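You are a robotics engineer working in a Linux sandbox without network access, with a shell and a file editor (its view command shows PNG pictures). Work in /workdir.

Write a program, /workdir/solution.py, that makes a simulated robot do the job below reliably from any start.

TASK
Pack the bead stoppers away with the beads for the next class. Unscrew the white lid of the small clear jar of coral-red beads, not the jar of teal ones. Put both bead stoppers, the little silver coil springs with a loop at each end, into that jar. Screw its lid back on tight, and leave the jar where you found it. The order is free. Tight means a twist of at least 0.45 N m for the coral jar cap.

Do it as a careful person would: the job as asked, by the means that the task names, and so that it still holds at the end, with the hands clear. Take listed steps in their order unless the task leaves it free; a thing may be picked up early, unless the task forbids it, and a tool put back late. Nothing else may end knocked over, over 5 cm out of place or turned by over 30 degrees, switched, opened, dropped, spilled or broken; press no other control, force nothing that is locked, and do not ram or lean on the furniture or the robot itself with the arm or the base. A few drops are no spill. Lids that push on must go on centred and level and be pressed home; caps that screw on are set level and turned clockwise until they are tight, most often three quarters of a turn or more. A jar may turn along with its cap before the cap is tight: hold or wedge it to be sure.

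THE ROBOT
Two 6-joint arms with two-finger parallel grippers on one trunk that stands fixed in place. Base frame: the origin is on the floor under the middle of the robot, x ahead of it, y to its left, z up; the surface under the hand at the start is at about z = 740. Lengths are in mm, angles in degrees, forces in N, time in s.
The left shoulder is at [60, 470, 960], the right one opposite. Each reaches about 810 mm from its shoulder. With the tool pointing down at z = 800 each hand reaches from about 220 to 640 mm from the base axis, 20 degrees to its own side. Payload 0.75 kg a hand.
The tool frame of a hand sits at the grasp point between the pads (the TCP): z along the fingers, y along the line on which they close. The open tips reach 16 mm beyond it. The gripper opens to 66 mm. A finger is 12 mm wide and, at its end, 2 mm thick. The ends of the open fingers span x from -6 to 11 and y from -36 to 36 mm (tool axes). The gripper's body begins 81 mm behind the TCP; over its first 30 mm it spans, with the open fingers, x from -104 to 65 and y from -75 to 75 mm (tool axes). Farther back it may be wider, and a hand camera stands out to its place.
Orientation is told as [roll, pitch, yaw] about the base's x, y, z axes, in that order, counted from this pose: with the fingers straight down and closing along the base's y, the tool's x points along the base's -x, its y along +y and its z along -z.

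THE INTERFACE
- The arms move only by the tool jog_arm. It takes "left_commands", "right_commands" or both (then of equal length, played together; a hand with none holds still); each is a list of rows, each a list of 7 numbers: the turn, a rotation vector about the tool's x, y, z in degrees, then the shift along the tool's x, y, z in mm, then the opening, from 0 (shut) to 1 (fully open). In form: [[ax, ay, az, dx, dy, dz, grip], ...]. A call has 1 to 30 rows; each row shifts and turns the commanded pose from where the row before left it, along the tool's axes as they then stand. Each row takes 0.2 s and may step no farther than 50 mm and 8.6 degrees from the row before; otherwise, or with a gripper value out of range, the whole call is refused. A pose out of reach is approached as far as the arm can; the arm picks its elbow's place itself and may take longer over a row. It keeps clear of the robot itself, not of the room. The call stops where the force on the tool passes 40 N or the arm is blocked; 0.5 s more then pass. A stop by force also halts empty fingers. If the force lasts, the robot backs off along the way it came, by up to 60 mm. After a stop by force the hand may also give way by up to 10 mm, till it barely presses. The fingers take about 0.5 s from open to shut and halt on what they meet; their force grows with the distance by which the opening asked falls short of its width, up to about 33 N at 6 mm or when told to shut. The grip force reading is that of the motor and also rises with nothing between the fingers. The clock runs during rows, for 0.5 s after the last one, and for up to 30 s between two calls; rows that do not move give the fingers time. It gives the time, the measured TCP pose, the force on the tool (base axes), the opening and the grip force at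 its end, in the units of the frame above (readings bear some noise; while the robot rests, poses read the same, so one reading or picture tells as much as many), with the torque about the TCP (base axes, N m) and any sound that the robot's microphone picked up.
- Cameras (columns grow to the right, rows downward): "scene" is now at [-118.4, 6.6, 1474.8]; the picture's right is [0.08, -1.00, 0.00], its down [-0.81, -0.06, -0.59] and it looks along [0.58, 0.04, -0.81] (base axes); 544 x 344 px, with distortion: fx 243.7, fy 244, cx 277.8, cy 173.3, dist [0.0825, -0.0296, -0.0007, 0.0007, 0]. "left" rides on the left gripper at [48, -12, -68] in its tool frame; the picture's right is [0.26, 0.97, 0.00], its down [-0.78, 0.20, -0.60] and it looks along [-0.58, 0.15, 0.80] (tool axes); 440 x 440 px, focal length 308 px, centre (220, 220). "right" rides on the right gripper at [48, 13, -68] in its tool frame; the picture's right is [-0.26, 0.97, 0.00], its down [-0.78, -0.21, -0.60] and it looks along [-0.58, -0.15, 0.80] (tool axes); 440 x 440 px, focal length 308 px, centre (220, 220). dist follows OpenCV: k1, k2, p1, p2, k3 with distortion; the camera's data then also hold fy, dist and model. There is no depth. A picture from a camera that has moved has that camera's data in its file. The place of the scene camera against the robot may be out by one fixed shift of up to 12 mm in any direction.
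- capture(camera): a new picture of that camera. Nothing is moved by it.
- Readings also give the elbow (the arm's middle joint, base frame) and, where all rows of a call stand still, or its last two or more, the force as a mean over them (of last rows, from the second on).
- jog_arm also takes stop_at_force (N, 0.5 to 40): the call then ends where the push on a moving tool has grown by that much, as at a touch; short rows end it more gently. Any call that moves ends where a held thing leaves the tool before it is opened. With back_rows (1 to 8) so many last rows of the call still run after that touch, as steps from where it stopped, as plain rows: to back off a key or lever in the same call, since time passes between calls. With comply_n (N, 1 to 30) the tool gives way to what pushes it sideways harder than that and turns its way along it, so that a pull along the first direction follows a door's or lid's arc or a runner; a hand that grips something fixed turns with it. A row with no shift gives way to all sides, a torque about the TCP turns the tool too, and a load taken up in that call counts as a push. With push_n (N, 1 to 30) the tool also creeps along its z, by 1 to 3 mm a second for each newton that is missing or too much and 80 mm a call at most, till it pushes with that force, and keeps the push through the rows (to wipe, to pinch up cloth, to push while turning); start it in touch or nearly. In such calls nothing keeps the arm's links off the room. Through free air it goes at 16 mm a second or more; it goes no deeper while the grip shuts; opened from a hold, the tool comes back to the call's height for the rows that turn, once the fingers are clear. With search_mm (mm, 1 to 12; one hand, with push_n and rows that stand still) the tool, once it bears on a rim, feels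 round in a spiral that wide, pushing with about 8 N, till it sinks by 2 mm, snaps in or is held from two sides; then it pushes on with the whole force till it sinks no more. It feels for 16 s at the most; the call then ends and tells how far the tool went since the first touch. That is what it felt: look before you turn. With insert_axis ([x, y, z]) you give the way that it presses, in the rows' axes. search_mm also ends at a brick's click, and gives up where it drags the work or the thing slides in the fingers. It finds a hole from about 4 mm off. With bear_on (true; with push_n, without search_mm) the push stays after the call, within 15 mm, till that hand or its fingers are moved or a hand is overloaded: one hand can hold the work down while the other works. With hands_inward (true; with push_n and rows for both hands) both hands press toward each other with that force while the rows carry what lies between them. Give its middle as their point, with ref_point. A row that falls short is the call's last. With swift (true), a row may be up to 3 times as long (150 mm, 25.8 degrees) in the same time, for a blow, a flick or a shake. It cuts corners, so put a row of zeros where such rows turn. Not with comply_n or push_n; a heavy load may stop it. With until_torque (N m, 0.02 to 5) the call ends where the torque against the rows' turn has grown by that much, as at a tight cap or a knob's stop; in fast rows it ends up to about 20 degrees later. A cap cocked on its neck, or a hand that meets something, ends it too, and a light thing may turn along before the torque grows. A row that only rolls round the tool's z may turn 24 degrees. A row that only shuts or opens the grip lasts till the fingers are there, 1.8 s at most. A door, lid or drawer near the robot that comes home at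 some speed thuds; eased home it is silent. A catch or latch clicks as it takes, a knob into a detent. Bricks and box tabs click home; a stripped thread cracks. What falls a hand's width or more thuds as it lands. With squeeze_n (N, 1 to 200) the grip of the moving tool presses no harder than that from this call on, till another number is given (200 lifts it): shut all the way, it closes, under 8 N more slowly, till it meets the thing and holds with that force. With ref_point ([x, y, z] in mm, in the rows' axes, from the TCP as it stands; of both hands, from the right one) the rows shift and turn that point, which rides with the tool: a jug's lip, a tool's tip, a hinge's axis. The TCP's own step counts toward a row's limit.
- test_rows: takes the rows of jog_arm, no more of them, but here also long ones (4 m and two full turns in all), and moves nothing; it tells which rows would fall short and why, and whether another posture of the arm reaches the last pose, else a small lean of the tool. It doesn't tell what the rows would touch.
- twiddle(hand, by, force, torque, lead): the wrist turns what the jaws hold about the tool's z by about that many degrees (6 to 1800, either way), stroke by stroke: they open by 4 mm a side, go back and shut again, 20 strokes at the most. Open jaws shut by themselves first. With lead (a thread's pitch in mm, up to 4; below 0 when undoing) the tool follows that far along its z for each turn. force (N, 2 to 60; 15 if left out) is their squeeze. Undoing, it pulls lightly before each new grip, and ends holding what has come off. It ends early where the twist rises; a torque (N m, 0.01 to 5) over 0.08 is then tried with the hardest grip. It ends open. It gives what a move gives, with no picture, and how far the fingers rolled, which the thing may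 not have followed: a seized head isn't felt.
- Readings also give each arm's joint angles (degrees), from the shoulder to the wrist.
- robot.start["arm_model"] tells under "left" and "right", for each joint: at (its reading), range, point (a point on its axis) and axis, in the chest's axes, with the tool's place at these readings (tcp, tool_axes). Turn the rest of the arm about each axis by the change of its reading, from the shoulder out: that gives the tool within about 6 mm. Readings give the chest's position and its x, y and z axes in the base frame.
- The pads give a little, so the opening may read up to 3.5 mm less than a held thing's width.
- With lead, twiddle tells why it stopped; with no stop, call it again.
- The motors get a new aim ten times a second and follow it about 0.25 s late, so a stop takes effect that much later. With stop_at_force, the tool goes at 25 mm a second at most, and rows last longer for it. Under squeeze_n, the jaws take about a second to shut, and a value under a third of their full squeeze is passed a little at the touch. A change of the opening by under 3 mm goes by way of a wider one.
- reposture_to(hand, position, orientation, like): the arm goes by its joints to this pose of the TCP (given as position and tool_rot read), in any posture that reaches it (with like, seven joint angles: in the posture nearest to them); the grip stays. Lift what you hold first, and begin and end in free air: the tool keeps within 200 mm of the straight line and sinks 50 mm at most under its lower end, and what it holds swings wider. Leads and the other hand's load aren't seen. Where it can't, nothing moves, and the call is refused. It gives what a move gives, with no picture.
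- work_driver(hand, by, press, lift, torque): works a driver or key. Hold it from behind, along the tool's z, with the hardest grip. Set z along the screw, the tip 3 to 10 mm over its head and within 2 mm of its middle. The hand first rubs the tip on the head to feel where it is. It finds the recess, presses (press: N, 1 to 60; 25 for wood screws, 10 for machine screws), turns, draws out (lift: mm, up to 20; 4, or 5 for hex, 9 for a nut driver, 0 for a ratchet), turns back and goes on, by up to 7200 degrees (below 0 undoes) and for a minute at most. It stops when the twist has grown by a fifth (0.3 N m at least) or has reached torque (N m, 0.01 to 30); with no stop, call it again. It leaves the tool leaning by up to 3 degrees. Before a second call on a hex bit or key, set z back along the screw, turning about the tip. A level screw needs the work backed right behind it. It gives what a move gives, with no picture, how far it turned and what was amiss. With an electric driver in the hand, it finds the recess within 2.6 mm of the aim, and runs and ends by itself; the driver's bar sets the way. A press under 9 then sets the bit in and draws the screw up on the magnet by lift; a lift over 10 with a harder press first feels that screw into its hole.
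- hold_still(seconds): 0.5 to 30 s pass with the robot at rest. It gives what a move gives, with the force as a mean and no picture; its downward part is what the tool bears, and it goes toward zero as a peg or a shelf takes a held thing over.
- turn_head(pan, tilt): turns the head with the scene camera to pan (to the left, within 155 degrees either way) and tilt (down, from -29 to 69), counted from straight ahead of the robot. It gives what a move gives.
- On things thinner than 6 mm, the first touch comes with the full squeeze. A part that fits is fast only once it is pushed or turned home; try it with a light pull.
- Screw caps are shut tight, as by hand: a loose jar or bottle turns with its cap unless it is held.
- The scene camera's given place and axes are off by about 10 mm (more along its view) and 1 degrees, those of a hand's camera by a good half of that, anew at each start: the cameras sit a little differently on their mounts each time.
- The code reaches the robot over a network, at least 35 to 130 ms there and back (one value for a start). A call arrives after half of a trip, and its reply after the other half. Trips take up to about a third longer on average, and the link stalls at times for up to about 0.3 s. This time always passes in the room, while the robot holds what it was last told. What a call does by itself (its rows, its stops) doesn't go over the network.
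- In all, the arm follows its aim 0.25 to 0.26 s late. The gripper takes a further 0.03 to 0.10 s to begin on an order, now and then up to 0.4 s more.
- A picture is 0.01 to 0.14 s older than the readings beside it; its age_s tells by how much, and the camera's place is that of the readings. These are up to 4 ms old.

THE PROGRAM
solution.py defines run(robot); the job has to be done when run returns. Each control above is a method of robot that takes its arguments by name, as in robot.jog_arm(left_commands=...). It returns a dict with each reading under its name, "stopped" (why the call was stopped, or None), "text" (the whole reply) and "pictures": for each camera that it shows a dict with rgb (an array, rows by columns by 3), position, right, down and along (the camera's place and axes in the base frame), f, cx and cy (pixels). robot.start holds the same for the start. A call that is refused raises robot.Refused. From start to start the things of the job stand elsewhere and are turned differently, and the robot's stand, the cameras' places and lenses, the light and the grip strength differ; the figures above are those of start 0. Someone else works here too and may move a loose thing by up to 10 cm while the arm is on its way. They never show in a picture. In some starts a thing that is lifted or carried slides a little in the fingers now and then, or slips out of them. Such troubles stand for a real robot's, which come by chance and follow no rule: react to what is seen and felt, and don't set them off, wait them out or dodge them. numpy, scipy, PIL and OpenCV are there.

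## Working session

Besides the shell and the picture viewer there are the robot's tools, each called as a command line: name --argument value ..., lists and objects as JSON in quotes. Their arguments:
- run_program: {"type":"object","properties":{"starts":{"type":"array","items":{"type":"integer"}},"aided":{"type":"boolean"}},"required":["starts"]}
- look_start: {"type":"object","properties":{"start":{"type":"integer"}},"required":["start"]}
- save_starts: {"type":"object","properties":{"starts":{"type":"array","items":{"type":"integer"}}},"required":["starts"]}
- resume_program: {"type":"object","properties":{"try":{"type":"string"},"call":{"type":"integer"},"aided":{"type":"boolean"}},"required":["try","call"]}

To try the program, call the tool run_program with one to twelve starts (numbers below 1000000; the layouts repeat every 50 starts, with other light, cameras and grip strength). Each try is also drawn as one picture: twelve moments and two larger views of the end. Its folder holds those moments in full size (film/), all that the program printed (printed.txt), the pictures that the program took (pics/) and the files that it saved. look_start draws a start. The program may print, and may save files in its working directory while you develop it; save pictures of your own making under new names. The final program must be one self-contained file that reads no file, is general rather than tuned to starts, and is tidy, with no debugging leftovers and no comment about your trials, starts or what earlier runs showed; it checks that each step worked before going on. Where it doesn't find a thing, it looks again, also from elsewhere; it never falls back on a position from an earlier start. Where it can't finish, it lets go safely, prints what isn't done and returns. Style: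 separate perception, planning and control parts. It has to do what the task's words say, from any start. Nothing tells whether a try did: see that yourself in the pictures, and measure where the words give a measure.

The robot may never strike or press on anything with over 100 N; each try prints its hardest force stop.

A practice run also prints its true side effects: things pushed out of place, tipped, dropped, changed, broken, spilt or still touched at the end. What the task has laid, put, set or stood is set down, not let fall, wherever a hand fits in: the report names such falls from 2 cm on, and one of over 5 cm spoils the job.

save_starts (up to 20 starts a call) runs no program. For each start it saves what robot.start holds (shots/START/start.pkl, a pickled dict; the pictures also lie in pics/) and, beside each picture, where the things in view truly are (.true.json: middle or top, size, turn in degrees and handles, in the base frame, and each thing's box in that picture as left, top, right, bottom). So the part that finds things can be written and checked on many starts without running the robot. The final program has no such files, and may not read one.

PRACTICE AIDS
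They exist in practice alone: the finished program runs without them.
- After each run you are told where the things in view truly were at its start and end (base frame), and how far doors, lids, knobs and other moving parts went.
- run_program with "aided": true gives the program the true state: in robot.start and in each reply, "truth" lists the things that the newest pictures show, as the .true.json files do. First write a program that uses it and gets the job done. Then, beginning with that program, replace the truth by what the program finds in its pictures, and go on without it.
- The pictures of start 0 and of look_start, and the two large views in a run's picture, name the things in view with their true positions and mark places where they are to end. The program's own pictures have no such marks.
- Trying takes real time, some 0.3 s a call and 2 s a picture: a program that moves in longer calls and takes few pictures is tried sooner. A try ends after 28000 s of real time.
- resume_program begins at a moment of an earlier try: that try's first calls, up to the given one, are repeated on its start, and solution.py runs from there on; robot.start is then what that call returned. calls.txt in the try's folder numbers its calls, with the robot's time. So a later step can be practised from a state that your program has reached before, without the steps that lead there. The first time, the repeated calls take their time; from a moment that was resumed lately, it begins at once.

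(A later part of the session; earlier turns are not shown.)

```bash
cd /workdir; ./build.sh src/50_task.py; sed -n 1,560p solution.py
```

```text
1796 solution.py
"""Put the two bead stoppers into the jar of coral beads and screw its lid back on.

The left hand holds the jar from the side while the right hand turns the lid from above. The right hand keeps the lid
while the left one fetches the stoppers. A stopper that the left hand can't get at is passed over by the right one, with
the jar closed meanwhile. The parts: geometry, perception, planning, control, the job. Lengths are in mm, angles in
degrees, torques in N m.
"""
import contextlib
import functools
import itertools

import cv2
import numpy as np
from scipy.ndimage import map_coordinates
from scipy.optimize import least_squares
from scipy.spatial import cKDTree
from scipy.spatial.transform import Rotation

# The things of the job
TABLE_Z = 740.0
LID_RADIUS, LID_HEIGHT, LID_BEVEL = 28.5, 11.4, 0.6
JAR_RADIUS, JAR_HEIGHT, MOUTH_RADIUS = 28.0, 72.0, 22.5
RIM_OVER_LID = 2.5                      # heights on the jar count from the middle of the closed lid
BEADS_RADIUS, BEADS_UNDER_LID = 24.5, 53.0
BLOCK_SIZE = 60.0                       # the cube on which the jar stands
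LID_Z = TABLE_Z + BLOCK_SIZE + JAR_HEIGHT - RIM_OVER_LID
COIL_LENGTH, COIL_RADIUS = 13.5, 4.7
LOOP_ALONG, LOOP_ACROSS, LOOP_RADII = 12.15, 3.3, (5.45, 7.6)

# The gripper, in its tool frame
FULL_OPENING = 66.0
TIP_Z = 16.0
TIP_NEAR_X, TIP_FAR_X, TIP_THICKNESS = 7.5, -2.25, 2.25
NEAR_SLOPE, FAR_SLOPE, OUTER_SLOPE, INNER_SLOPE = 0.214, 0.342, 0.407, 0.091
PAD_X = (TIP_NEAR_X + TIP_FAR_X) / 2

UP = np.array([0.0, 0.0, 1.0])
FINGERS_DOWN = np.diag([-1.0, 1.0, -1.0])


class Failure(Exception):
    """A step of the job could not be done."""


# ---------------------------------------------------------------------------------------------------------------------
# Geometry
# ---------------------------------------------------------------------------------------------------------------------

def unit(v):
    return v / np.linalg.norm(v, axis=-1, keepdims=True)


def turn(rotation_vector):
    return Rotation.from_rotvec(rotation_vector, degrees=True).as_matrix()


def turn_vector(matrix):
    return Rotation.from_matrix(matrix).as_rotvec(degrees=True)


def attitude(roll, pitch, yaw):
    return Rotation.from_euler("xyz", [roll, pitch, yaw], degrees=True).as_matrix() @ FINGERS_DOWN


def attitude_angles(matrix):
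    return Rotation.from_matrix(matrix @ FINGERS_DOWN).as_euler("xyz", degrees=True)


def angle_between(a, b):
    return np.degrees(np.arctan2(np.linalg.norm(np.cross(a, b)), np.dot(a, b)))


def turn_onto(a, b):
    """The smallest rotation that takes direction a to direction b."""
    normal = np.cross(a, b)
    return turn(normal / (np.linalg.norm(normal) + 1e-12) * angle_between(a, b))


def bearing(v):
    return np.degrees(np.arctan2(v[1], v[0]))


def wrapped(angle, period=360.0):
    return (angle + period / 2) % period - period / 2


class Pose:
    """A place p and axes R (as columns)."""

    def __init__(self, p, R):
        self.p, self.R = np.array(p, float), np.array(R, float)

    def __matmul__(self, other):
        return Pose(self.outward(other.p), self.R @ other.R)

    def inverse(self):
        return Pose(-self.R.T @ self.p, self.R.T)

    def outward(self, points):
        return np.asarray(points, float) @ self.R.T + self.p

    def inward(self, points):
        return (np.asarray(points, float) - self.p) @ self.R

    def shifted(self, shift):
        return Pose(self.p + shift, self.R)

    def advanced(self, distance):
        return self.shifted(self.R[:, 2] * distance)

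    def rolled(self, angle):
        return Pose(self.p, self.R @ turn(UP * angle))

    @classmethod
    def placing(cls, local_point, target, R):
        """The pose with axes R that has its local_point at target."""
        return cls(target - R @ np.asarray(local_point, float), R)


class Kinematics:
    """Forward and inverse kinematics of one arm, from the robot's own description."""

    TURN_WEIGHT = 3.0                   # mm that count as much as one degree
    FOREARM_WEIGHT = np.array([0, 0, 0, 0.2, 0, 0])     # keeps the forearm from whirling when the wrist is straight

    def __init__(self, start, side):
        model = start["arm_model"][side]
        chest = Pose(start["chest position"], np.array(start["chest axes"]).T)
        self.moving = [i for i, (low, high) in enumerate(model["range"]) if high > low]
        self.zero = np.array(model["at"])[self.moving]
        self.limits = np.array(model["range"])[self.moving]
        self.points = chest.outward(np.array(model["point"])[self.moving])
        self.axes = unit(np.array(model["axis"])[self.moving] @ chest.R.T)
        self.tool = chest @ Pose(model["tcp"], turn(turn_vector(np.array(model["tool_axes"]).T)))
        self.shoulder, elbow, wrist = self.points[[1, 2, 4]]
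        self.arm_length = np.linalg.norm(elbow - self.shoulder) + np.linalg.norm(wrist - elbow)
        self.hand_length = np.linalg.norm(self.tool.p - wrist)

    def forward(self, joints):
        return self._pose_and_jacobian(joints)[0]

    def _pose_and_jacobian(self, joints):
        link, points, axes = Pose(np.zeros(3), np.eye(3)), [], []
        for point, axis, R in zip(self.points, self.axes, turn(self.axes * (joints - self.zero)[:, None])):
            points.append(link.outward(point))
            axes.append(link.R @ axis)
            link = link @ Pose(point - R @ point, R)
        pose, axes = link @ self.tool, np.array(axes)
        return pose, np.vstack([np.radians(np.cross(axes, pose.p - np.array(points))).T, self.TURN_WEIGHT * axes.T])

    def inverse(self, target, seed):
        """The joint angles for target that are nearest to seed."""
        joints = np.array(seed, float)
        unrolled = joints - np.clip(joints, -20, 20)
        for _ in range(80):
            pose, jacobian = self._pose_and_jacobian(joints)
            error = np.r_[target.p - pose.p, self.TURN_WEIGHT * turn_vector(target.R @ pose.R.T)]
            step = np.linalg.solve(jacobian.T @ jacobian + np.diag(self.FOREARM_WEIGHT ** 2 + 0.05),
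                                   jacobian.T @ error - self.FOREARM_WEIGHT ** 2 * (joints - unrolled))
            joints += step * min(1.0, 12 / (np.abs(step).max() + 1e-9))
            if np.abs(step).max() < 0.003:
                break
        return joints

    def posture(self, target):
        """The joint angles for target with the elbow up and the forearm unrolled."""
        waist = self.zero[0] + self.axes[0][2] * wrapped(
            bearing(target.p - self.shoulder) - bearing(self.points[4] - self.shoulder))
        seeds = ([waist, 35, 90, 0, wrist, roll] for wrist, roll in itertools.product((60, -50), (0, 110, -110)))
        found = [self.inverse(target, seed) for seed in seeds]
        found = [np.r_[q[:3], wrapped(q[3:])] for q in found]
        costs = [abs(q[3]) + 20 * np.linalg.norm(self.forward(q).p - target.p) + 500 * (q[2] < 12) for q in found]
        return found[int(np.argmin(costs))]

    def sweep(self, start, goal):
        """Joint angles from start to goal, such that the tool's height and distance from the waist change evenly."""
        def spot(pose):
            return np.array([np.linalg.norm((pose.p - self.shoulder)[:2]), pose.p[2]])

        here, there = self.forward(start), self.forward(goal)
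        count = int(max(np.abs(goal - start).max() / 6, np.linalg.norm(there.p - here.p) / 28,
                        np.linalg.norm(turn_vector(there.R @ here.R.T)) / 6)) + 1
        path = []
        for share in np.arange(1, count) / count:
            joints = start + share * (goal - start)
            pose = self.forward(joints)
            out, up = spot(here) + share * (spot(there) - spot(here)) - spot(pose)
            path.append(self.inverse(pose.shifted(unit((pose.p - self.shoulder) * [1, 1, 0]) * out + UP * up), joints))
        return path + [goal]


# ---------------------------------------------------------------------------------------------------------------------
# Perception
# ---------------------------------------------------------------------------------------------------------------------

UNSEEN = 0.25                           # what a hidden piece of an outline counts, against one that is confirmed
SIGHT = unit(np.array([0.0, -0.25, 1.0]))       # a hand camera's line of sight that passes well clear of the fingers


def stated_camera(picture):
    return Pose(picture["position"], turn(turn_vector(np.array([picture[k] for k in ("right", "down", "along")]).T)))


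class View:
    """A picture with its camera's pose and, for a hand camera, the tool's pose and opening."""

    def __init__(self, picture, camera, tool=None, opening=None):
        self.rgb = np.asarray(picture["rgb"], np.float32)
        self.camera, self.tool, self.opening = camera, tool, opening
        self.focal = np.array([picture["f"], picture.get("fy", picture["f"])])
        self.centre = np.array([picture["cx"], picture["cy"]]) - 0.5
        self.distortion = picture.get("dist")
        self.size = np.array(self.rgb.shape[1::-1])

    def project(self, points):
        local = self.camera.inward(points)
        return self.centre + self.focal * local[..., :2] / np.maximum(local[..., 2:], 1.0)

    def ray(self, pixel):
        plane = (np.asarray(pixel, float) - self.centre) / self.focal
        if self.distortion is not None:
            plane = cv2.undistortPoints(plane.reshape(1, 1, 2), np.eye(3), np.asarray(self.distortion)).ravel()
        return self.camera.R @ np.r_[plane, 1.0]

    def at_height(self, pixel, z):
        ray = self.ray(pixel)
        return self.camera.p + ray * (z - self.camera.p[2]) / min(ray[2], -1e-6)

    def sighted(self, z):
        """The point at height z that the camera is aimed at."""
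        return self.at_height(self.project(self.camera.outward(100 * SIGHT)), z)

    def depth(self, point):
        return self.camera.inward(point)[2]

    def covered_by(self, points):
        """True at the pixels that the convex body of these points covers."""
        hull = cv2.convexHull(np.clip(self.project(points), -9000, 9000).round().astype(np.int32))
        return cv2.fillConvexPoly(np.zeros(self.rgb.shape[:2], np.uint8), hull, 1) > 0

    def clear_mask(self, margin=4):
        """True at the pixels that are off the picture's border and not covered by the own fingers."""
        hidden = np.ones(self.rgb.shape[:2], np.uint8)
        hidden[1:-1, 1:-1] = 0
        if self.tool is not None:
            for side in (-1, 1):
                hidden |= self.covered_by(self.tool.outward(finger_corners(self.opening, side)))
        return cv2.dilate(hidden, np.ones((2 * margin + 1,) * 2, np.uint8)) == 0

    def vivid(self):
        """The picture with its colours stressed, for outlines that show in hue alone."""
        return self.rgb + 2 * blurred(self.rgb - self.rgb.mean(2, keepdims=True), 0.8)


def sample(image, pixels):
    """The image's values at (column, row) places, interpolated."""
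    if image.ndim == 3:
        return np.stack([sample(image[..., c], pixels) for c in range(image.shape[2])], -1)
    return map_coordinates(image, [pixels[..., 1], pixels[..., 0]], order=1, mode="constant")


def blurred(image, sigma):
    return cv2.GaussianBlur(image.astype(np.float32), (0, 0), sigma)


def locate_edges(image, pixels, normals, reach):
    """The strongest edge within reach along each normal, and its step across two pixels."""
    offsets = np.arange(-reach - 1, reach + 1.01, 0.25)
    profile = sample(image, pixels[:, None] + offsets[None, :, None] * normals[:, None])
    step = profile[:, 8:] - profile[:, :-8]
    step = np.linalg.norm(step, axis=2) if image.ndim == 3 else step
    offsets = offsets[4:-4]
    peak = (step * (1 - 0.3 * (offsets / reach) ** 2)).argmax(1)
    strength = step[np.arange(len(peak)), peak]
    weight = np.clip(step - 0.7 * strength[:, None], 0, None) * (np.abs(offsets - offsets[peak, None]) < 2)
    return pixels + normals * ((weight @ offsets) / (weight.sum(1) + 1e-9))[:, None], strength


# --- The hand cameras' mounts ----------------------------------------------------------------------------------------

def finger_section(opening, side, back):
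    """Corners of a finger's cross-section, that far back from its tip: near outer, near inner, far inner, far outer."""
    near, far = TIP_NEAR_X + NEAR_SLOPE * back, TIP_FAR_X - FAR_SLOPE * back
    inner, outer = opening / 2 + INNER_SLOPE * back, opening / 2 + TIP_THICKNESS + OUTER_SLOPE * back
    z = TIP_Z - back
    return np.array([[near, side * outer, z], [near, side * inner, z], [far, side * inner, z], [far, side * outer, z]])


def finger_corners(opening, side):
    return np.vstack([finger_section(opening, side, back) for back in (0, 62)])


def finger_outline(opening, count):
    """Points along the three outline edges of each fingertip, and the side of the finger of each edge."""
    along = np.linspace(0.12, 0.88, count)[:, None]
    edges, sides = [], []
    for side in (-1, 1):
        tip, middle, base = (finger_section(opening, side, back) for back in (0, 22, 35))
        for a, b in ((middle[0], tip[0]), (tip[1], tip[2]), (tip[2], base[2])):
            edges.append(a + along * (b - a))
            sides.append(side)
    return np.array(edges), np.array(sides)


def calibrate_mount(picture, stated_mount, opening):
    """The camera's pose in the tool frame, fitted to the outline of the open fingers; None if they don't show."""
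    view = View(picture, stated_mount)
    grey = view.rgb.mean(2)
    edges, sides = finger_outline(opening, 10)

    def mount(x):
        return Pose(stated_mount.p + x[:3], turn(x[3:]) @ stated_mount.R)

    def outline(x):
        view.camera = mount(x)
        pixels = view.project(edges)
        normals = unit(pixels[:, -1] - pixels[:, 0])[:, ::-1] * [-1, 1] * sides[:, None]
        return pixels.reshape(-1, 2), np.repeat(normals, edges.shape[1], 0)

    normals = outline(np.zeros(6))[1][::3]
    darkness = blurred(grey < 0.5 * np.percentile(grey, 75), 2.5)
    shifts = np.array(list(itertools.product(np.arange(-21, 22, 1.5), repeat=3)))
    pixels = view.project(edges.reshape(-1, 3)[::3] - shifts[:, None])
    contrast = sample(darkness, pixels - 4 * normals) - sample(darkness, pixels + 4 * normals)
    x = np.r_[shifts[contrast.mean(1).argmax()], 0, 0, 0]
    for reach in (9, 5, 3, 3):
        pixels, normals = outline(x)
        found, strength = locate_edges(grey, pixels, normals, reach)
        seen = (strength > 20) & np.all((pixels > 4) & (pixels < view.size - 5), 1)

        def misses(x):
            pixels, normals = outline(x)
            return ((pixels - found) * normals).sum(1)

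        x = least_squares(lambda x: np.r_[misses(x)[seen] / 0.3, x[:3] / 6, x[3:] / 0.4], x, loss="soft_l1").x
    return mount(x) if np.mean(seen & (np.abs(misses(x)) < 0.8)) > 0.75 else None


# --- The jar and its lid ---------------------------------------------------------------------------------------------

def coral_mask(view):
    rgb = blurred(view.rgb, 0.8)
    red, green, blue = np.log(rgb + 8).transpose(2, 0, 1)
    return (red - green - 0.9 * np.abs(green - blue) > 0.13) & (rgb[..., 0] > 40) & view.clear_mask(1)


def coral_patches(view, z):
    """The coral patches that have about the size of a jar's beads, as place at height z and pixels; likeliest first."""
    mask = cv2.morphologyEx(coral_mask(view).astype(np.uint8), cv2.MORPH_CLOSE, np.ones((5, 5), np.uint8))
    count, labels, stats, centres = cv2.connectedComponentsWithStats(mask)
    patches = []
    for label in range(1, count):
        area, point = stats[label, cv2.CC_STAT_AREA], view.at_height(centres[label], z)
        share = area * (view.depth(point) / view.focal[0]) ** 2 / (np.pi * JAR_RADIUS ** 2)
        if area >= 8 and 0.08 < share < 2.0 and view.ray(centres[label])[2] < -0.2:
            patches.append((abs(np.log(share / 0.7)), point, np.argwhere(labels == label)[:, ::-1]))
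    return [patch[1:] for patch in sorted(patches, key=lambda patch: patch[0])]


def nearest_beads(view, guess):
    """The middle of the largest coral patch, as far from the camera as the guess; the guess if there is none."""
    count, _, stats, centres = cv2.connectedComponentsWithStats((blurred(coral_mask(view), 4) > 0.5).astype(np.uint8))
    if count < 2:
        return guess
    return view.camera.p + view.ray(centres[1 + stats[1:, cv2.CC_STAT_AREA].argmax()]) * view.depth(guess)


def ring(radius, count=48):
    angles = np.linspace(0, 2 * np.pi, count, endpoint=False)
    return radius * np.c_[np.cos(angles), np.sin(angles), np.zeros(count)]


def cylinder(centre, radius, heights):
    return np.vstack([centre + ring(radius) + UP * height for height in heights])


def fit_beads(view, guess, pixels, free_axes, most_scatter):
    """The middle of the beads, from the sides and the foot of their pixels; None if these don't fit a jar of them."""
    down = bearing(view.project(guess - UP * 10) - view.project(guess))
    angles = np.radians(down + np.arange(-100, 101, 10))
    directions = np.array([np.cos(angles), np.sin(angles)])
    extents, scale = (pixels @ directions).max(0), view.depth(guess) / view.focal[0]

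    def misses(shift):
        outline = view.project(cylinder(guess + shift @ free_axes, BEADS_RADIUS, (-9, 7)))
        return ((outline @ directions).max(0) - extents) * scale

    fit = least_squares(misses, np.zeros(len(free_axes)), loss="soft_l1", f_scale=0.8)
    return guess + fit.x @ free_axes if np.median(np.abs(fit.fun)) < most_scatter else None


def locate_beads(view, guess, spread):
    """The middle of the beads as seen from above, at the guess's height; None if they don't show."""
    near = [patch for patch in coral_patches(view, guess[2]) if np.linalg.norm(patch[0] - guess) < spread]
    if not near:
        return None
    return fit_beads(view, *max(near, key=lambda patch: len(patch[1])), np.eye(3)[:2], 3.0)


def locate_beads_beside(view, guess):
    """The middle of the beads as seen from close beside the jar, within 10 mm of the guess; else None."""
    mask = coral_mask(view) & view.covered_by(cylinder(guess, BEADS_RADIUS + 4, (-17, 12)))
    pixels = np.argwhere(cv2.morphologyEx(mask.astype(np.uint8), cv2.MORPH_OPEN, np.ones((9, 9), np.uint8)))[:, ::-1]
    beads = fit_beads(view, guess, pixels, np.eye(3), 0.8) if len(pixels) else None
    return beads if beads is not None and np.linalg.norm(beads - guess) < 10 else None


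def metal_area(view, beads):
    """How many square mm within the open jar are grey, unlike the beads and the wood behind them."""
    def covered(radius):
        return view.covered_by(cylinder(beads, radius, (8, 40)))

    greyness = (view.rgb[..., 2] + 8) / (view.rgb[..., 0] + 8)
    clear = view.clear_mask()
    wood = np.median(greyness[covered(JAR_RADIUS + 30) & ~covered(JAR_RADIUS + 8) & clear])
    grey = covered(BEADS_RADIUS - 1) & clear & (greyness > wood + 0.5 * (1 - wood))
    return grey.sum() * (view.depth(beads + UP * 20) / view.focal[0]) ** 2


class Lid:
    """The lid's middle and its axis (out of its top), with the share of its outline that the picture confirmed."""

    def __init__(self, centre, axis=UP, support=0.0):
        self.centre, self.axis, self.support = np.array(centre, float), unit(np.array(axis, float)), support

    def rims(self):
        circle = ring(1.0, 120) @ turn_onto(UP, self.axis).T
        top = LID_HEIGHT / 2
        profile = ((LID_RADIUS, -top), (LID_RADIUS, top - LID_BEVEL), (LID_RADIUS - LID_BEVEL, top))
        return np.vstack([self.centre + radius * circle + height * self.axis for radius, height in profile])

    def outline(self, view, count=90):
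        """Evenly spread pixels along the lid's silhouette, and their outward normals."""
        hull = cv2.convexHull(view.project(self.rims()).astype(np.float32))[:, 0].astype(float)
        hull = np.vstack([hull, hull[:1]])
        length = np.r_[0, np.cumsum(np.linalg.norm(np.diff(hull, axis=0), axis=1))]
        spots = (np.arange(count) + 0.5) * length[-1] / count
        pixels = np.c_[np.interp(spots, length, hull[:, 0]), np.interp(spots, length, hull[:, 1])]
        normals = unit(np.diff(hull, axis=0)[np.searchsorted(length, spots) - 1])[:, ::-1] * [1, -1]
        return pixels, normals * np.sign(((pixels - pixels.mean(0)) * normals).sum(1, keepdims=True))

    def seen_from(self, pose):
        return Lid(pose.inward(self.centre), pose.R.T @ self.axis, self.support)

    def carried_by(self, pose):
        return Lid(pose.outward(self.centre), pose.R @ self.axis, self.support)


def edge_maps(view, count):
    """For each of count directions, how clearly an edge crosses it at each pixel; a low mark at hidden pixels."""
    smooth = blurred(view.rgb, 1.5)
    across, down = (cv2.Sobel(smooth, cv2.CV_32F, dx, 1 - dx) / 8 for dx in (1, 0))
    clear = view.clear_mask() & (smooth.min(2) > 40)
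    directions = ring(1.0, 2 * count)[:count].astype(np.float32)
    slopes = [np.linalg.norm(c * across + s * down, axis=2) for c, s, _ in directions]
    return [np.where(clear, np.clip((slopes[k] - slopes[k - count // 2]) / 7, -0.2, 1), UNSEEN) for k in range(count)]


def search_lid(view, guess, spread, tilt_spread):
    """Poses near the guess at which the lid's silhouette meets many edges: the best first, and no two alike."""
    depth, middle = view.depth(guess.centre), view.project(guess.centre)
    radius = int(min(spread * view.focal[0] / depth, 150)) + 2
    pad, width = 2 * radius + 2, 2 * radius + 1
    maps = [np.pad(edges, pad, constant_values=UNSEEN) for edges in edge_maps(view, 12)]
    tilts = [np.zeros(3), *ring(0.7 * tilt_spread, 4) @ turn_onto(UP, guess.axis).T]
    step = max(0.01, 1.5 * depth / (LID_RADIUS * view.focal[0]))
    scales = np.exp(np.arange(-spread / depth, spread / depth + step / 2, step))
    found = []
    for tilt, scale in itertools.product(tilts, scales):
        lid = Lid(view.camera.p + (guess.centre - view.camera.p) * scale, turn(tilt) @ guess.axis)
        pixels, normals = lid.outline(view, 60)
        bins = np.round(np.arctan2(normals[:, 1], normals[:, 0]) / np.pi * 12).astype(int) % 12
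        corners = np.clip(pixels.round(), -radius - 1, view.size + radius).astype(int) + pad - radius
        votes = sum(maps[k][row:row + width, column:column + width] for (column, row), k in zip(corners, bins))
        shift = np.array(np.unravel_index(votes.argmax(), votes.shape)[::-1]) - radius
        found.append(Lid(view.camera.p + view.ray(middle + shift) * depth * scale, lid.axis, votes.max() / len(pixels)))
    distinct, alike = [], np.array([3, 3, 0.05 * depth])
    for lid in sorted(found, key=lambda lid: -lid.support):
        if all(np.linalg.norm(view.camera.R.T @ (lid.centre - other.centre) / alike) > 1 for other in distinct):
            distinct.append(lid)
    return distinct


def refine_lid(view, guess, tilt_spread):
    """The lid's pose fitted to the edges near the guess's silhouette."""
    clear = view.clear_mask().astype(np.float32)
    sideways = turn_onto(UP, guess.axis)[:, :2]

    def lid(x):
        return Lid(guess.centre + x[:3], turn(sideways @ x[3:]) @ guess.axis)

    x = np.zeros(5)
    for reach in (6, 4, 3, 2):
        pixels, normals = lid(x).outline(view)
        found, strength = locate_edges(view.vivid, pixels, normals, reach)
        visible = sample(clear, pixels) > 0.9
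        seen = visible & (strength > 10)
        if seen.sum() < 20:
            return Lid(guess.centre, guess.axis)

        def misses(x):
            return (view.project(lid(x).rims()) @ normals.T).max(0) - (found * normals).sum(1)

        x = least_squares(lambda x: np.r_[misses(x)[seen] / (0.12 * reach), x[:3] / 30, x[3:] / tilt_spread], x,
                          loss="cauchy").x
    fitted, confirmed = lid(x), seen & (np.abs(misses(x)) < 0.9)
    white_on_white = visible & ~confirmed & (sample(view.rgb, pixels + normals).min(1) > 225)
    fitted.support = confirmed.sum() / max(visible.sum() - 0.7 * white_on_white.sum(), 45)
    return fitted


def is_white(view, lid):
    """Whether what lies within the lid's silhouette is pale and nearly colourless."""
    pixels, _ = lid.outline(view, 30)
    inner = np.vstack([pixels.mean(0) + share * (pixels - pixels.mean(0)) for share in (0.5, 0.85)])
    colours = sample(view.rgb, inner[sample(view.clear_mask().astype(np.float32), inner) > 0.9])
    return len(colours) > 10 and np.percentile(colours.min(1) / (colours.max(1) + 1), 80) > 0.68


def find_lid(view, guess, spread, tilt_spread=5.0, least_support=0.78):
    """The white lid near the guess, or None. spread is one length, or three: away from the camera, sideways and up."""
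    def near(lid):
        off = (lid.centre - guess.centre) @ turn(UP * bearing(guess.centre - view.camera.p))
        tilt = angle_between(lid.axis, guess.axis)
        return np.all(np.abs(off) < 1.5 * np.array(spread) + 3) and tilt < 2 * tilt_spread + 3

    if view.depth(guess.centre) < 40:
        return None
    best = Lid(guess.centre, guess.axis)
    for start in list(filter(near, search_lid(view, guess, np.max(spread), tilt_spread)))[:8]:
        if np.max(spread) > 15:
            start = next(filter(near, search_lid(view, start, 7, tilt_spread / 2)), start)
        lid = refine_lid(view, refine_lid(view, start, tilt_spread), tilt_spread)
        from_below = (view.camera.p - lid.centre) @ lid.axis < 0
        if near(lid) and lid.support > best.support and (from_below or is_white(view, lid)):
            best = lid
        if best.support > 0.88:
            break
    return best if best.support > least_support else None


# --- The stoppers ----------------------------------------------------------------------------------------------------

class Stopper:
    """The middle of a stopper's coil, the bearing of its axis and how well the picture fits a stopper."""

    def __init__(self, centre, heading, score):
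        self.centre, self.heading, self.score = np.array(centre, float), heading, score


def stopper_filters(heading, pitch, size, upward=None):
    """Filters at pitch mm a pixel: for each half of the coil, for each loop and for the bare table around them.

    For a stopper that stands on edge, upward is the shift in the picture that one mm of height makes.
    """
    half = int(25 * size / pitch)
    axes = turn(UP * heading)[:2, :2]
    spots = np.stack(np.mgrid[-half:half + 1, -half:half + 1][::-1], -1) * pitch / size @ axes
    along, across = spots[..., 0], spots[..., 1]
```

```bash
cd /workdir; sed -n 560,1090p solution.py
```

```text
    along, across = spots[..., 0], spots[..., 1]
    loop_way = np.array([0.0, 1.0]) if upward is None else upward @ axes

    def mean_over(weight):
        return (weight / weight.sum()).astype(np.float32)

    def soft(distance):
        return np.clip(0.5 - distance / pitch, 0, 1)

    off_coil = np.maximum(np.abs(along) - COIL_LENGTH / 2, np.abs(across) - COIL_RADIUS)
    beside_coil = mean_over(soft(np.abs(off_coil - 2.6) - 1.6))
    around = (off_coil > 4) & (np.hypot(along / 25, (across - 2) / 18) < 1)
    coils, loops = [], []
    for end in (-1, 1):
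        c, s, _ = ring(1.0, 72).T
        wire = np.c_[end * LOOP_ALONG + LOOP_RADII[0] * c, LOOP_ACROSS + LOOP_RADII[1] * s] @ [[1.0, 0.0], loop_way]
        off_wire = np.minimum(cKDTree(wire).query(spots, distance_upper_bound=5)[0], 5)
        beyond = (off_coil > 1.5) & (end * along > 0)
        coils.append(mean_over(soft(off_coil + 0.4) * soft(-end * along)) - beside_coil)
        loops.append(mean_over(np.exp(-(off_wire / 0.9) ** 2) * beyond) -
                     mean_over(soft(np.abs(off_wire - 2.8) - 0.9) * beyond))
        around &= off_wire > 3
    return coils, loops, mean_over(around)


class TopView:
    """A square of a level plane as seen from above: how dark and how metallic each spot is against the wood."""

    def __init__(self, view, centre, half_width, pitch):
        steps = np.arange(-half_width, half_width + pitch / 2, pitch)
        self.points = centre + np.stack([*np.meshgrid(steps, steps), np.zeros((len(steps),) * 2)], -1)
        self.pitch, self.upward = pitch, (centre - view.camera.p)[:2] / (view.camera.p[2] - centre[2])
        pixels = view.project(self.points).astype(np.float32)
        clear = cv2.remap(view.clear_mask(2).astype(np.uint8), pixels, None, cv2.INTER_NEAREST) > 0
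        clear &= view.camera.inward(self.points)[..., 2] > 30
        rgb = cv2.remap(view.rgb, pixels, None, cv2.INTER_LINEAR, borderMode=cv2.BORDER_REPLICATE)
        rgb[~clear] = np.median(rgb[clear], 0) if clear.any() else 0
        wood = cv2.medianBlur(rgb.astype(np.uint8), 2 * int(14 / pitch) + 1).astype(np.float32) + 5
        ratio = (rgb + 5) / wood
        self.dark = np.clip(1 - ratio[..., 0], -0.1, 0.7) * clear
        self.metal = np.clip(ratio[..., 2] - ratio[..., 0], -0.05, 0.4) * clear
        self.clutter = np.where(clear, np.clip(np.abs(self.dark) + np.abs(self.metal) - 0.08, 0, 0.4), 0.2)
        self.on_wood = clear & (wood[..., 0] > 1.08 * wood[..., 2])

    def score(self, heading, size=1.0, on_edge=False, alone=False):
        """How well each spot fits a stopper at that heading; with alone, one that has bare table all around it."""
        coils, loops, around = stopper_filters(heading, self.pitch, size, self.upward if on_edge else None)
        coil = np.minimum(*[cv2.filter2D(self.dark + 0.7 * self.metal, -1, half) for half in coils])
        loop = np.minimum(*[cv2.filter2D(self.metal, -1, wire) for wire in loops])
        score = np.sqrt(np.clip(coil, 0, None) * np.clip(loop + 0.01, 0, None))
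        return (score - 1.5 * cv2.filter2D(self.clutter, -1, around) if alone else score) * self.on_wood


def find_stoppers(view, centre, half_width, least_score, alone=True):
    """The stoppers that lie in a square about centre, at its height; the clearest first."""
    top = TopView(view, centre, half_width + 25, 1.0 if half_width > 70 else 0.6)
    headings = np.arange(0, 360, 15)
    scores = np.array([top.score(heading, alone=alone) for heading in headings])
    best, found = scores.max(0) * (np.abs(top.points - centre).max(2) <= half_width), []
    while best.max() > least_score:
        spot = np.unravel_index(best.argmax(), best.shape)
        found.append(Stopper(top.points[spot], headings[scores[(slice(None), *spot)].argmax()], best[spot]))
        best[np.linalg.norm(top.points - top.points[spot], axis=2) < 11] = 0
    return found


def track_stopper(view, guess, spread):
    """The stopper near the guess in a close picture, with its distance taken from its size; None if it isn't there."""
    found = find_stoppers(view, guess.centre, spread, 0.08, alone=False)
    if not found:
        return None
    turned = np.abs(wrapped(np.array([stopper.heading for stopper in found]) - guess.heading, 180))
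    rough = found[int(np.argmax([stopper.score for stopper in found] * (2 - np.minimum(turned, 30) / 30)))]
    top = TopView(view, rough.centre, 34, 0.4)
    near = np.linalg.norm(top.points - rough.centre, axis=2) < 5

    def fit(heading, size, on_edge):
        score = top.score(heading, size, on_edge) * near
        return score.max(), heading, size, on_edge, np.unravel_index(score.argmax(), score.shape)

    best = max(fit(rough.heading, 1.0, False), *(fit(heading, 1.0, True) for heading in range(0, 180, 15)))
    for sizes, turns in ((np.arange(0.88, 1.13, 0.04), (-9, 0, 9)), (np.arange(0.97, 1.035, 0.01), (-3, 0, 3))):
        _, heading, size, on_edge, _ = best
        best = max(fit(heading + a, size * b, on_edge) for a in turns for b in sizes)
    score, heading, size, _, spot = best
    z = np.clip(view.camera.p[2] + (guess.centre[2] - view.camera.p[2]) / size, TABLE_Z, TABLE_Z + 25)
    return Stopper(view.at_height(view.project(top.points[spot]), z), heading, score) if score > 0.11 else None


def find_bare_spot(view, centre, half_width):
    """The point of a square about centre that has the most bare table around it and is near the centre."""
    top = TopView(view, centre, half_width + 40, 2.0)
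    clutter = cv2.blur(np.where(top.on_wood, top.clutter, 0.4).astype(np.float32), (41, 41))
    cost = clutter + 1e-4 * np.linalg.norm(top.points - centre, axis=2)
    cost[np.abs(top.points - centre).max(2) > half_width] = np.inf
    return top.points[np.unravel_index(cost.argmin(), cost.shape)]


# ---------------------------------------------------------------------------------------------------------------------
# Planning
# ---------------------------------------------------------------------------------------------------------------------

JAR_IN_HAND = np.array([PAD_X, 0.0, 10.0])      # where the held point of each thing lies in the tool frame
LID_IN_HAND = Lid([0.0, 0.0, 9.3], -UP)
COIL_IN_HAND = np.array([PAD_X, 0.0, TIP_Z - COIL_RADIUS])
IN_SIGHT = ((8, 0, 60), (19, 0, 60), (-8, 0, 72))       # places ahead of the fingers and within the picture
HOLD_UNDER_LID, HOLD_PITCH = 40.0, 9.0
PICK_OPENING, WIDE_OPENING = 25.0, 48.0         # for a stopper in line with the fingers, and for one that isn't
HOVER = 14.0
DRAW_LENGTH = 90.0
TRAVEL_Z = LID_Z + 45.0                         # at this height a hand passes over the jar
LONGEST_SHIFT = 26.0                            # the jar stands safely this far toward a corner of its block
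ROLL_RANGE = 163.0


def reaches(kinematics, pose, stretch=0.945, least_wrist=-180.0):
    """Whether the arm can move finely there: clear of its stops, within that share of its length and with its wrist
    bent down by at least that much."""
    if np.linalg.norm(pose.advanced(-kinematics.hand_length).p - kinematics.shoulder) > stretch * kinematics.arm_length:
        return False
    joints = kinematics.posture(pose)
    within = np.all((joints > kinematics.limits[:, 0] + 4) & (joints < kinematics.limits[:, 1] - 4))
    return within and joints[4] > least_wrist and np.linalg.norm(kinematics.forward(joints).p - pose.p) < 1


def hand_points(opening):
    """Points all over the fingers, the gripper's body and its camera, in the tool frame."""
    def box(*spans):
        return list(itertools.product(*(np.linspace(low, high, int((high - low) / 15) + 2) for low, high in spans)))

    fingers = [finger_section(opening, side, back) for side in (-1, 1) for back in range(0, 100, 5)]
    return np.vstack([*fingers, box((-104, 65), (-75, 75), (-180, -81)), box((25, 75), (-40, 40), (-81, -55))])


def clearance(pose, hand, jar):
    """How far those points of the hand stay from the jar and its block on their way straight down to pose, and the
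    ones behind the fingers from the table."""
    points = pose.outward(hand) - jar
    distance, height = np.linalg.norm(points[:, :2], axis=1), points[:, 2]
    from_jar = np.hypot(np.clip(distance - JAR_RADIUS, 0, None), np.clip(height - LID_HEIGHT, 0, None))
    from_block = np.abs(points[:, :2]).max(1) - BLOCK_SIZE / 2
    from_table = height[hand[:, 2] < -50] + jar[2] - TABLE_Z
    return min(np.where(height < 10 - JAR_HEIGHT, from_block, from_jar).min(), from_table.min())


def facing(kinematics, point, pitch):
    """Tool axes with the fingers pointing from the shoulder toward point, that many degrees below level."""
    return attitude(0, pitch - 90, bearing(point - kinematics.shoulder))


def at_travel_height(pose):
    return pose.shifted(UP * max(TRAVEL_Z - pose.p[2], 0.0))


def plan_view(kinematics, mount, point, distance):
    """A pose from which the camera sees point, clear of the fingers and as steeply as it can: from that distance, or
    from farther off if the hand would be too low."""
    sight = mount.R @ SIGHT
    for pitch in range(110, 35, -5):
        pose = Pose.placing(mount.p + distance * sight, point, facing(kinematics, point, pitch))
        ray = pose.R @ sight
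        pose = pose.shifted(ray * max(TRAVEL_Z - 10 - pose.p[2], 0.0) / ray[2])
        if reaches(kinematics, pose):
            return pose
    return None


def plan_survey(xs, ys, z, first):
    """A grid of points to look at, each the nearest to the one before."""
    points, route = [np.array([x, y, z]) for x in xs for y in ys], [first]
    while points:
        route.append(points.pop(int(np.argmin(np.linalg.norm(np.array(points) - route[-1], axis=1)))))
    return route[1:]


def plan_jar_grip(kinematics, lid_centre):
    """The hand around the jar's wall, from the side."""
    return Pose.placing(JAR_IN_HAND, lid_centre - UP * HOLD_UNDER_LID, facing(kinematics, lid_centre, HOLD_PITCH))


def plan_jar_shift(kinematics, lid_centre, lean):
    """The least shift of the jar that lets this arm hold it, as a vector."""
    for distance in np.arange(0, LONGEST_SHIFT + 1, 2.0):
        shift = distance * unit(np.sign(kinematics.shoulder - lid_centre) * [1, 1, 0])
        grip = plan_jar_grip(kinematics, lid_centre + shift)
        if reaches(kinematics, Pose(grip.p, lean.T @ grip.R), stretch=0.97):
            break
    return shift


def plan_lid_grip(hand, lid, in_hand=LID_IN_HAND):
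    """The pose, rolled as the hand is now, that brings in_hand (in the tool frame) onto lid."""
    return Pose.placing(in_hand.centre, lid.centre, turn_onto(hand.R @ in_hand.axis, lid.axis) @ hand.R)


def can_take_lid(kinematics, centre, jar):
    """Whether the upright hand gets down to a lid that lies beside the jar."""
    pose = Pose.placing(LID_IN_HAND.centre, centre, facing(kinematics, centre, 90))
    return clearance(pose, hand_points(FULL_OPENING), jar) > 10 and reaches(kinematics, pose, stretch=0.97)


def pick_pose(stopper, axes):
    """The hand with these axes and with its fingers on both sides of the coil."""
    return Pose.placing(COIL_IN_HAND, stopper.centre, axes)


def stand_off(pose, distance):
    """That far short of pose: a little above it, then back along the fingers, so that it stays in view."""
    return pose.shifted(UP * HOVER).advanced(HOVER - distance)


def plan_pick(kinematics, stopper, jar, opening=PICK_OPENING):
    """Tool axes for the pick that are as upright as the reach and the jar allow; None if there are none. The hand may
    lean far along the coil but little across it, as both fingertips must get down to the table."""
    usual, hand = facing(kinematics, stopper.centre, 90)[:, 0], hand_points(opening)
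    choices = []
    for along, across, roll in itertools.product(range(-40, 41, 5), range(-15, 16, 5), (0, 180)):
        axes = attitude(across, 0, stopper.heading) @ turn([0, along, 0]) @ turn(UP * roll)
        choices.append((abs(along) + 2.5 * abs(across) - 12 * usual @ axes[:, 0], axes))
    choices.sort(key=lambda choice: choice[0])
    for stretch, least_clearance, least_wrist in ((0.945, 20, 22), (0.97, 5, 18)):
        for _, axes in choices:
            pose = pick_pose(stopper, axes)
            if clearance(pose, hand, jar) > least_clearance and reaches(kinematics, pose, stretch, least_wrist):
                return axes
    return None


def plan_draw(kinematics, centre, jar):
    """Tool axes with which to take hold of a stopper whichever way it lies, and a shift along the table that brings it
    nearer to the shoulder or clear of the jar; None if there are none."""
    hand, outward = hand_points(WIDE_OPENING), bearing(centre - kinematics.shoulder)
    for aside in (0, 30, -30, 60, -60, 90):
        axes = plan_pick(kinematics, Stopper(centre, outward + aside, 1.0), jar, WIDE_OPENING)
        for veer in (0, 30, -30, 60, -60) if axes is not None else ():
            shift = turn(UP * (outward + veer)) @ [-DRAW_LENGTH, 0.0, 0.0]
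            way = [Pose.placing(COIL_IN_HAND, centre + share * shift, axes) for share in (0.25, 0.5, 0.75, 1.0)]
            clear_of_table_edge = centre[0] + shift[0] > min(centre[0], jar[0] - 90)
            if clear_of_table_edge and all(clearance(pose, hand, jar) > 8 for pose in way):
                return axes, shift
    return None


def stopper_points(stopper):
    """Points on the outside of the stopper's coil (the first 24) and loops."""
    c, s, zero = ring(1.0, 12).T
    parts = [np.c_[zero + end * COIL_LENGTH / 2, COIL_RADIUS * c, COIL_RADIUS * s] for end in (-1, 1)]
    parts += [np.c_[end * LOOP_ALONG + LOOP_RADII[0] * c, LOOP_ACROSS + LOOP_RADII[1] * s, zero] for end in (-1, 1)]
    return Pose(stopper.centre, turn(UP * stopper.heading)).outward(np.vstack(parts))


def plan_release_pitch(kinematics, mouth):
    """A slant at which the arm reaches over the jar's mouth and a stopper goes in end first."""
    for pitch in range(46, 19, -3):
        if reaches(kinematics, Pose.placing(COIL_IN_HAND, mouth, facing(kinematics, mouth, pitch))):
            break
    return pitch


def plan_release(mouth, axes, load, opening):
    """The pose with the load (points in the tool frame) centred in the jar, as deep as the opened fingers can go."""
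    spread = load @ axes.T
    over_rim = Pose(mouth - (spread.min(0) + spread.max(0)) / 2, axes)
    fingers = np.vstack([finger_section(opening, side, back) for side in (-1, 1) for back in range(62)])
    fingers = over_rim.outward(fingers) - mouth
    over_wall = np.linalg.norm(fingers[:, :2], axis=1) > MOUTH_RADIUS - 2.0
    return over_rim.shifted(UP * (3.0 - fingers[over_wall, 2].min()))


# ---------------------------------------------------------------------------------------------------------------------
# Control
# ---------------------------------------------------------------------------------------------------------------------

class Rig:
    """The robot with its latest readings."""

    def __init__(self, robot):
        self.robot, self.reading = robot, dict(robot.start)

    def call(self, control, **arguments):
        reply = getattr(self.robot, control)(**arguments)
        self.reading.update({key: value for key, value in reply.items() if key != "pictures"})
        return reply

    def picture(self, camera):
        return self.call("capture", camera=camera)["pictures"][camera]

    def scene_view(self):
        picture = self.picture("scene")
        return View(picture, stated_camera(picture))


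class Arm:
    """One arm with its gripper and camera.

    Friction holds each joint still until its aim is far enough ahead of it. The arm adds that lead to every move and
    takes it back afterwards, so that the joints don't creep; it learns their sag as it goes. The hand's true attitude
    differs from the one that is read; lean is the turn between the two, as last measured by the camera.
    """

    ROW_SHIFT, ROW_TURN, ROWS = 45.0, 8.0, 30
    END_MARGINS = np.outer([1.0, 0.4, 1.0, 1.0, 1.0, 6.0], [1, -1])
    GREATEST_SAG = np.array([1.5, 5.0, 4.0, 2.0, 3.0, 2.0])

    def __init__(self, rig, side):
        self.rig, self.side = rig, side
        self.kinematics = Kinematics(rig.robot.start, side)
        self.lean, self.grip = np.eye(3), 1.0
        self.aim, self.sag = self.read_pose, np.zeros(6)
        self.sag_when_sure = self.sag           # kept while the commanded pose is only a guess; else None
        self.stated_mount = self.read_pose.inverse() @ stated_camera(rig.robot.start["pictures"][side])
        self.mount, self.rest_joints = None, self.joints

    def read(self, name):
        return self.rig.reading[f"{self.side}_{name}"]

    @property
    def read_pose(self):
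        return Pose(self.read("position"), attitude(*self.read("tool_rot")))

    @property
    def pose(self):
        pose = self.read_pose
        return Pose(pose.p, self.lean @ pose.R)

    @property
    def joints(self):
        return self.kinematics.inverse(self.read_pose, np.array(self.read("joint angles"))[self.kinematics.moving])

    @property
    def opening(self):
        return self.read("opening")

    @property
    def holding(self):
        return self.grip == 0 and self.opening > 4.5

    @property
    def twist(self):
        """The torque against a clockwise turn, as seen from above."""
        return self.read("ft_torque")[2]

    def as_read(self, pose):
        return Pose(pose.p, self.lean.T @ pose.R)

    def look(self):
        return View(self.rig.picture(self.side), self.pose @ self.mount, self.pose, self.opening)

    def look_at(self, point, distance):
        """A view of point from about that distance; None if the arm can't get there."""
        pose = plan_view(self.kinematics, self.mount, point, distance)
        if pose is None:
            return None
        self.swing(pose)
        return self.look()

    def level_by(self, lid):
        """Correct the hand's attitude by a lid that is known to be level; gives the lid in the corrected frame."""
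        in_hand = lid.seen_from(self.pose)
        self.lean = turn_onto(lid.axis, UP) @ self.lean
        return in_hand.carried_by(self.pose)

    def _dead_band(self):
        reach = np.linalg.norm((self.pose.p - self.kinematics.shoulder)[:2])
        return np.array([0.12, 0.5 + 0.001 * reach, 0.38, 0.12, 0.18, 0.08])

    def _rows(self, aims):
        """Rows through these aims, none of them longer than a row may be."""
        rows = []
        for aim in aims:
            start, spin = self.aim, turn_vector(aim.R @ self.aim.R.T)
            count = int(max(np.linalg.norm(aim.p - start.p) / self.ROW_SHIFT, np.linalg.norm(spin) / self.ROW_TURN)) + 1
            for share in np.arange(1, count + 1) / count:
                following = Pose(start.p + share * (aim.p - start.p), turn(share * spin) @ start.R)
                step = self.aim.inverse() @ following
                rows.append([*turn_vector(step.R), *step.p, self.grip])
                self.aim = following
        return rows

    def play(self, rows, **options):
        """Run rows; gives the reason if they ended early."""
        for first in range(0, len(rows), self.ROWS):
            batch = np.array(rows[first:first + self.ROWS], float).tolist()
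            reply = self.rig.call("jog_arm", **{f"{self.side}_commands": batch}, **options)
            stopped = reply["stopped"] or next((key for key in reply if "out of reach" in key), None)
            if stopped:
                self._guess_aim(self.read_pose)
                return stopped
        return None

    def _guess_aim(self, pose):
        self.aim = pose
        if self.sag_when_sure is None:
            self.sag_when_sure = self.sag

    def renew_aim(self):
        """After a touch or a stop the commanded pose is only roughly known. In free air, set it anew."""
        if self.sag_when_sure is not None:
            with contextlib.suppress(self.rig.robot.Refused):
                self.reposture(self.joints)

    def _aim_at(self, joints):
        return self.kinematics.forward(np.clip(joints, *(self.kinematics.limits + self.END_MARGINS).T))

    def _follow(self, path, pressing=False, **options):
        """Go through a list of joint angles, allowing for friction. Unless the move is to end pressing on something,
        relax afterwards and learn from where the joints come to rest."""
        band, aims, previous, way = self._dead_band(), [], self.joints, np.zeros(6)
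        for joints in path:
            way = np.clip(way + (joints - previous) / 0.08, -1, 1)
            aims.append(self._aim_at(joints + self.sag + band * way))
            previous = joints
        aims += [aims[-1]] * 2
        if pressing:
            return self.play(self._rows(aims), **options)
        stopped = self.play(self._rows(aims + [self._aim_at(previous + self.sag)]), **options)
        if not stopped:
            short = np.where(np.abs(way) > 0.99, previous - self.joints, 0.0)
            self.sag = np.clip(self.sag + 0.8 * short, -self.GREATEST_SAG, self.GREATEST_SAG)
        return stopped

    def move(self, target, step=25.0, **options):
        """Move along a straight line, by step mm a row."""
        start, target = self.read_pose, self.as_read(target)
        spin = turn_vector(target.R @ start.R.T)
        count = int(max(np.linalg.norm(target.p - start.p) / step, np.linalg.norm(spin) / 6.5)) + 1
        path = [self.joints]
        for share in np.arange(1, count + 1) / count:
            waypoint = Pose(start.p + share * (target.p - start.p), turn(share * spin) @ start.R)
            path.append(self.kinematics.inverse(waypoint, path[-1]))
        return self._follow(path[1:], **options)

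    def reposture(self, joints):
        """Have the robot go to these joint angles by itself. Unlike rows, this always gets past a straight wrist, and
        it leaves the commanded pose exactly known."""
        sag = self.sag if self.sag_when_sure is None else self.sag_when_sure
        pose, like = self._aim_at(joints + sag), np.array(self.read("joint angles"))
        like[self.kinematics.moving] = joints
        reply = self.rig.call("reposture_to", hand=self.side, position=pose.p.tolist(),
                              orientation=attitude_angles(pose.R).tolist(), like=like.tolist())
        self.aim, self.sag, self.sag_when_sure = pose, sag, None
        if reply["stopped"]:
            self._guess_aim(self.read_pose)

    def swing_joints(self, goal):
        """Move all joints together to goal. In a nearly straight arm friction alone can read as a push, so after a stop
        the arm goes on for as long as each try brings it nearer."""
        nearest = np.inf
        for _ in range(8):
            self.renew_aim()
            stopped = self._follow(self.kinematics.sweep(self.joints, goal))
            if not stopped:
                return
            if "out of reach" in stopped and abs(self.joints[4]) < 8:
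                self.reposture(goal)
                return
            before, nearest = nearest, np.linalg.norm(goal - self.joints)
            if nearest > before - 2.5:
                break
        raise Failure(f"the {self.side} arm is blocked")

    def swing(self, target):
        """Move by the joints into the arm's plain posture for target."""
        self.swing_joints(self.kinematics.posture(self.as_read(target)))

    def stand_aside(self, place):
        """Swing about the shoulder to this arm's own side of that place, out of the other hand's way."""
        shoulder, waist_axis = self.kinematics.shoulder, self.kinematics.axes[0]
        outward, offset = np.sign(shoulder[1]), (place - shoulder)[:2]
        swing = bearing(offset) + outward * np.degrees(250 / np.linalg.norm(offset)) - bearing(self.pose.p - shoulder)
        if outward * swing > 1:
            self.swing_joints(self.joints + [swing * waist_axis[2], 0, 0, 0, 0, 0])

    def rise(self):
        """Go straight up to travel height, slowly at first."""
        if self.pose.p[2] < TABLE_Z + 50:
            self.move(self.pose.shifted(UP * 25), step=8)
        if self.pose.p[2] < TRAVEL_Z - 15:
            self.move(at_travel_height(self.pose))

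    def settle(self, target, within=1.2, step=25.0, tries=6):
        """Move straight to target and correct what is left; tells whether it came near."""
        stops = 0
        for _ in range(tries):
            miss = self.pose.inverse() @ target
            if stops > 1 or np.linalg.norm(miss.p) < within and np.linalg.norm(turn_vector(miss.R)) < 0.7 * within:
                break
            stops += bool(self.move(target, step))
        return np.linalg.norm(self.pose.p - target.p) < 2.5 * within

    def roll(self, angle, lead=0.0, pace=7.5, **options):
        """Turn the wrist about the tool's z, going along it by lead mm for each whole turn."""
        count = int(abs(angle) / pace) + 1
        step = Pose(UP * lead * angle / 360 / count, turn(UP * angle / count))
        for _ in range(count):
            self.aim = self.aim @ step
        return self.play([[0, 0, angle / count, *step.p, self.grip]] * count, **options)

    def touch_down(self, rows=5):
        """Creep straight down until the hand bears lightly on something."""
        start = self.pose
        if not self.play([[0, 0, 0, 0, 0, 0, self.grip]] * rows, push_n=2.0, insert_axis=(-UP @ start.R).tolist()):
            self._guess_aim(self.aim.shifted(UP * (self.pose.p[2] - start.p[2] - 1.5)))

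    def feel_round(self, width, push):
        """Press along the tool's z and feel round in a spiral until what is held sinks in."""
        self.play([[0, 0, 0, 0, 0, 0, self.grip]] * 3, push_n=push, search_mm=width)
        self._guess_aim(self.read_pose)

    def set_grip(self, opening):
        self.grip = float(np.clip(opening / FULL_OPENING, 0, 1))
        rows = [[0, 0, 0, 0, 0, 0, self.grip]] * 2
        if self.play(rows):
            self.play(rows)

    def calibrate_camera(self):
        """Find where the camera truly sits on the hand, trying other backgrounds if need be."""
        picture = self.rig.robot.start["pictures"][self.side]
        for roll in (25, -50, 75, -100, None):
            self.mount = calibrate_mount(picture, self.stated_mount, FULL_OPENING)
            if self.mount is not None:
                return
            if roll is not None:
                self.set_grip(FULL_OPENING)
                self.roll(roll)
                picture = self.rig.picture(self.side)
        raise Failure(f"the {self.side} camera doesn't show its fingers")


# ---------------------------------------------------------------------------------------------------------------------
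# The job
```

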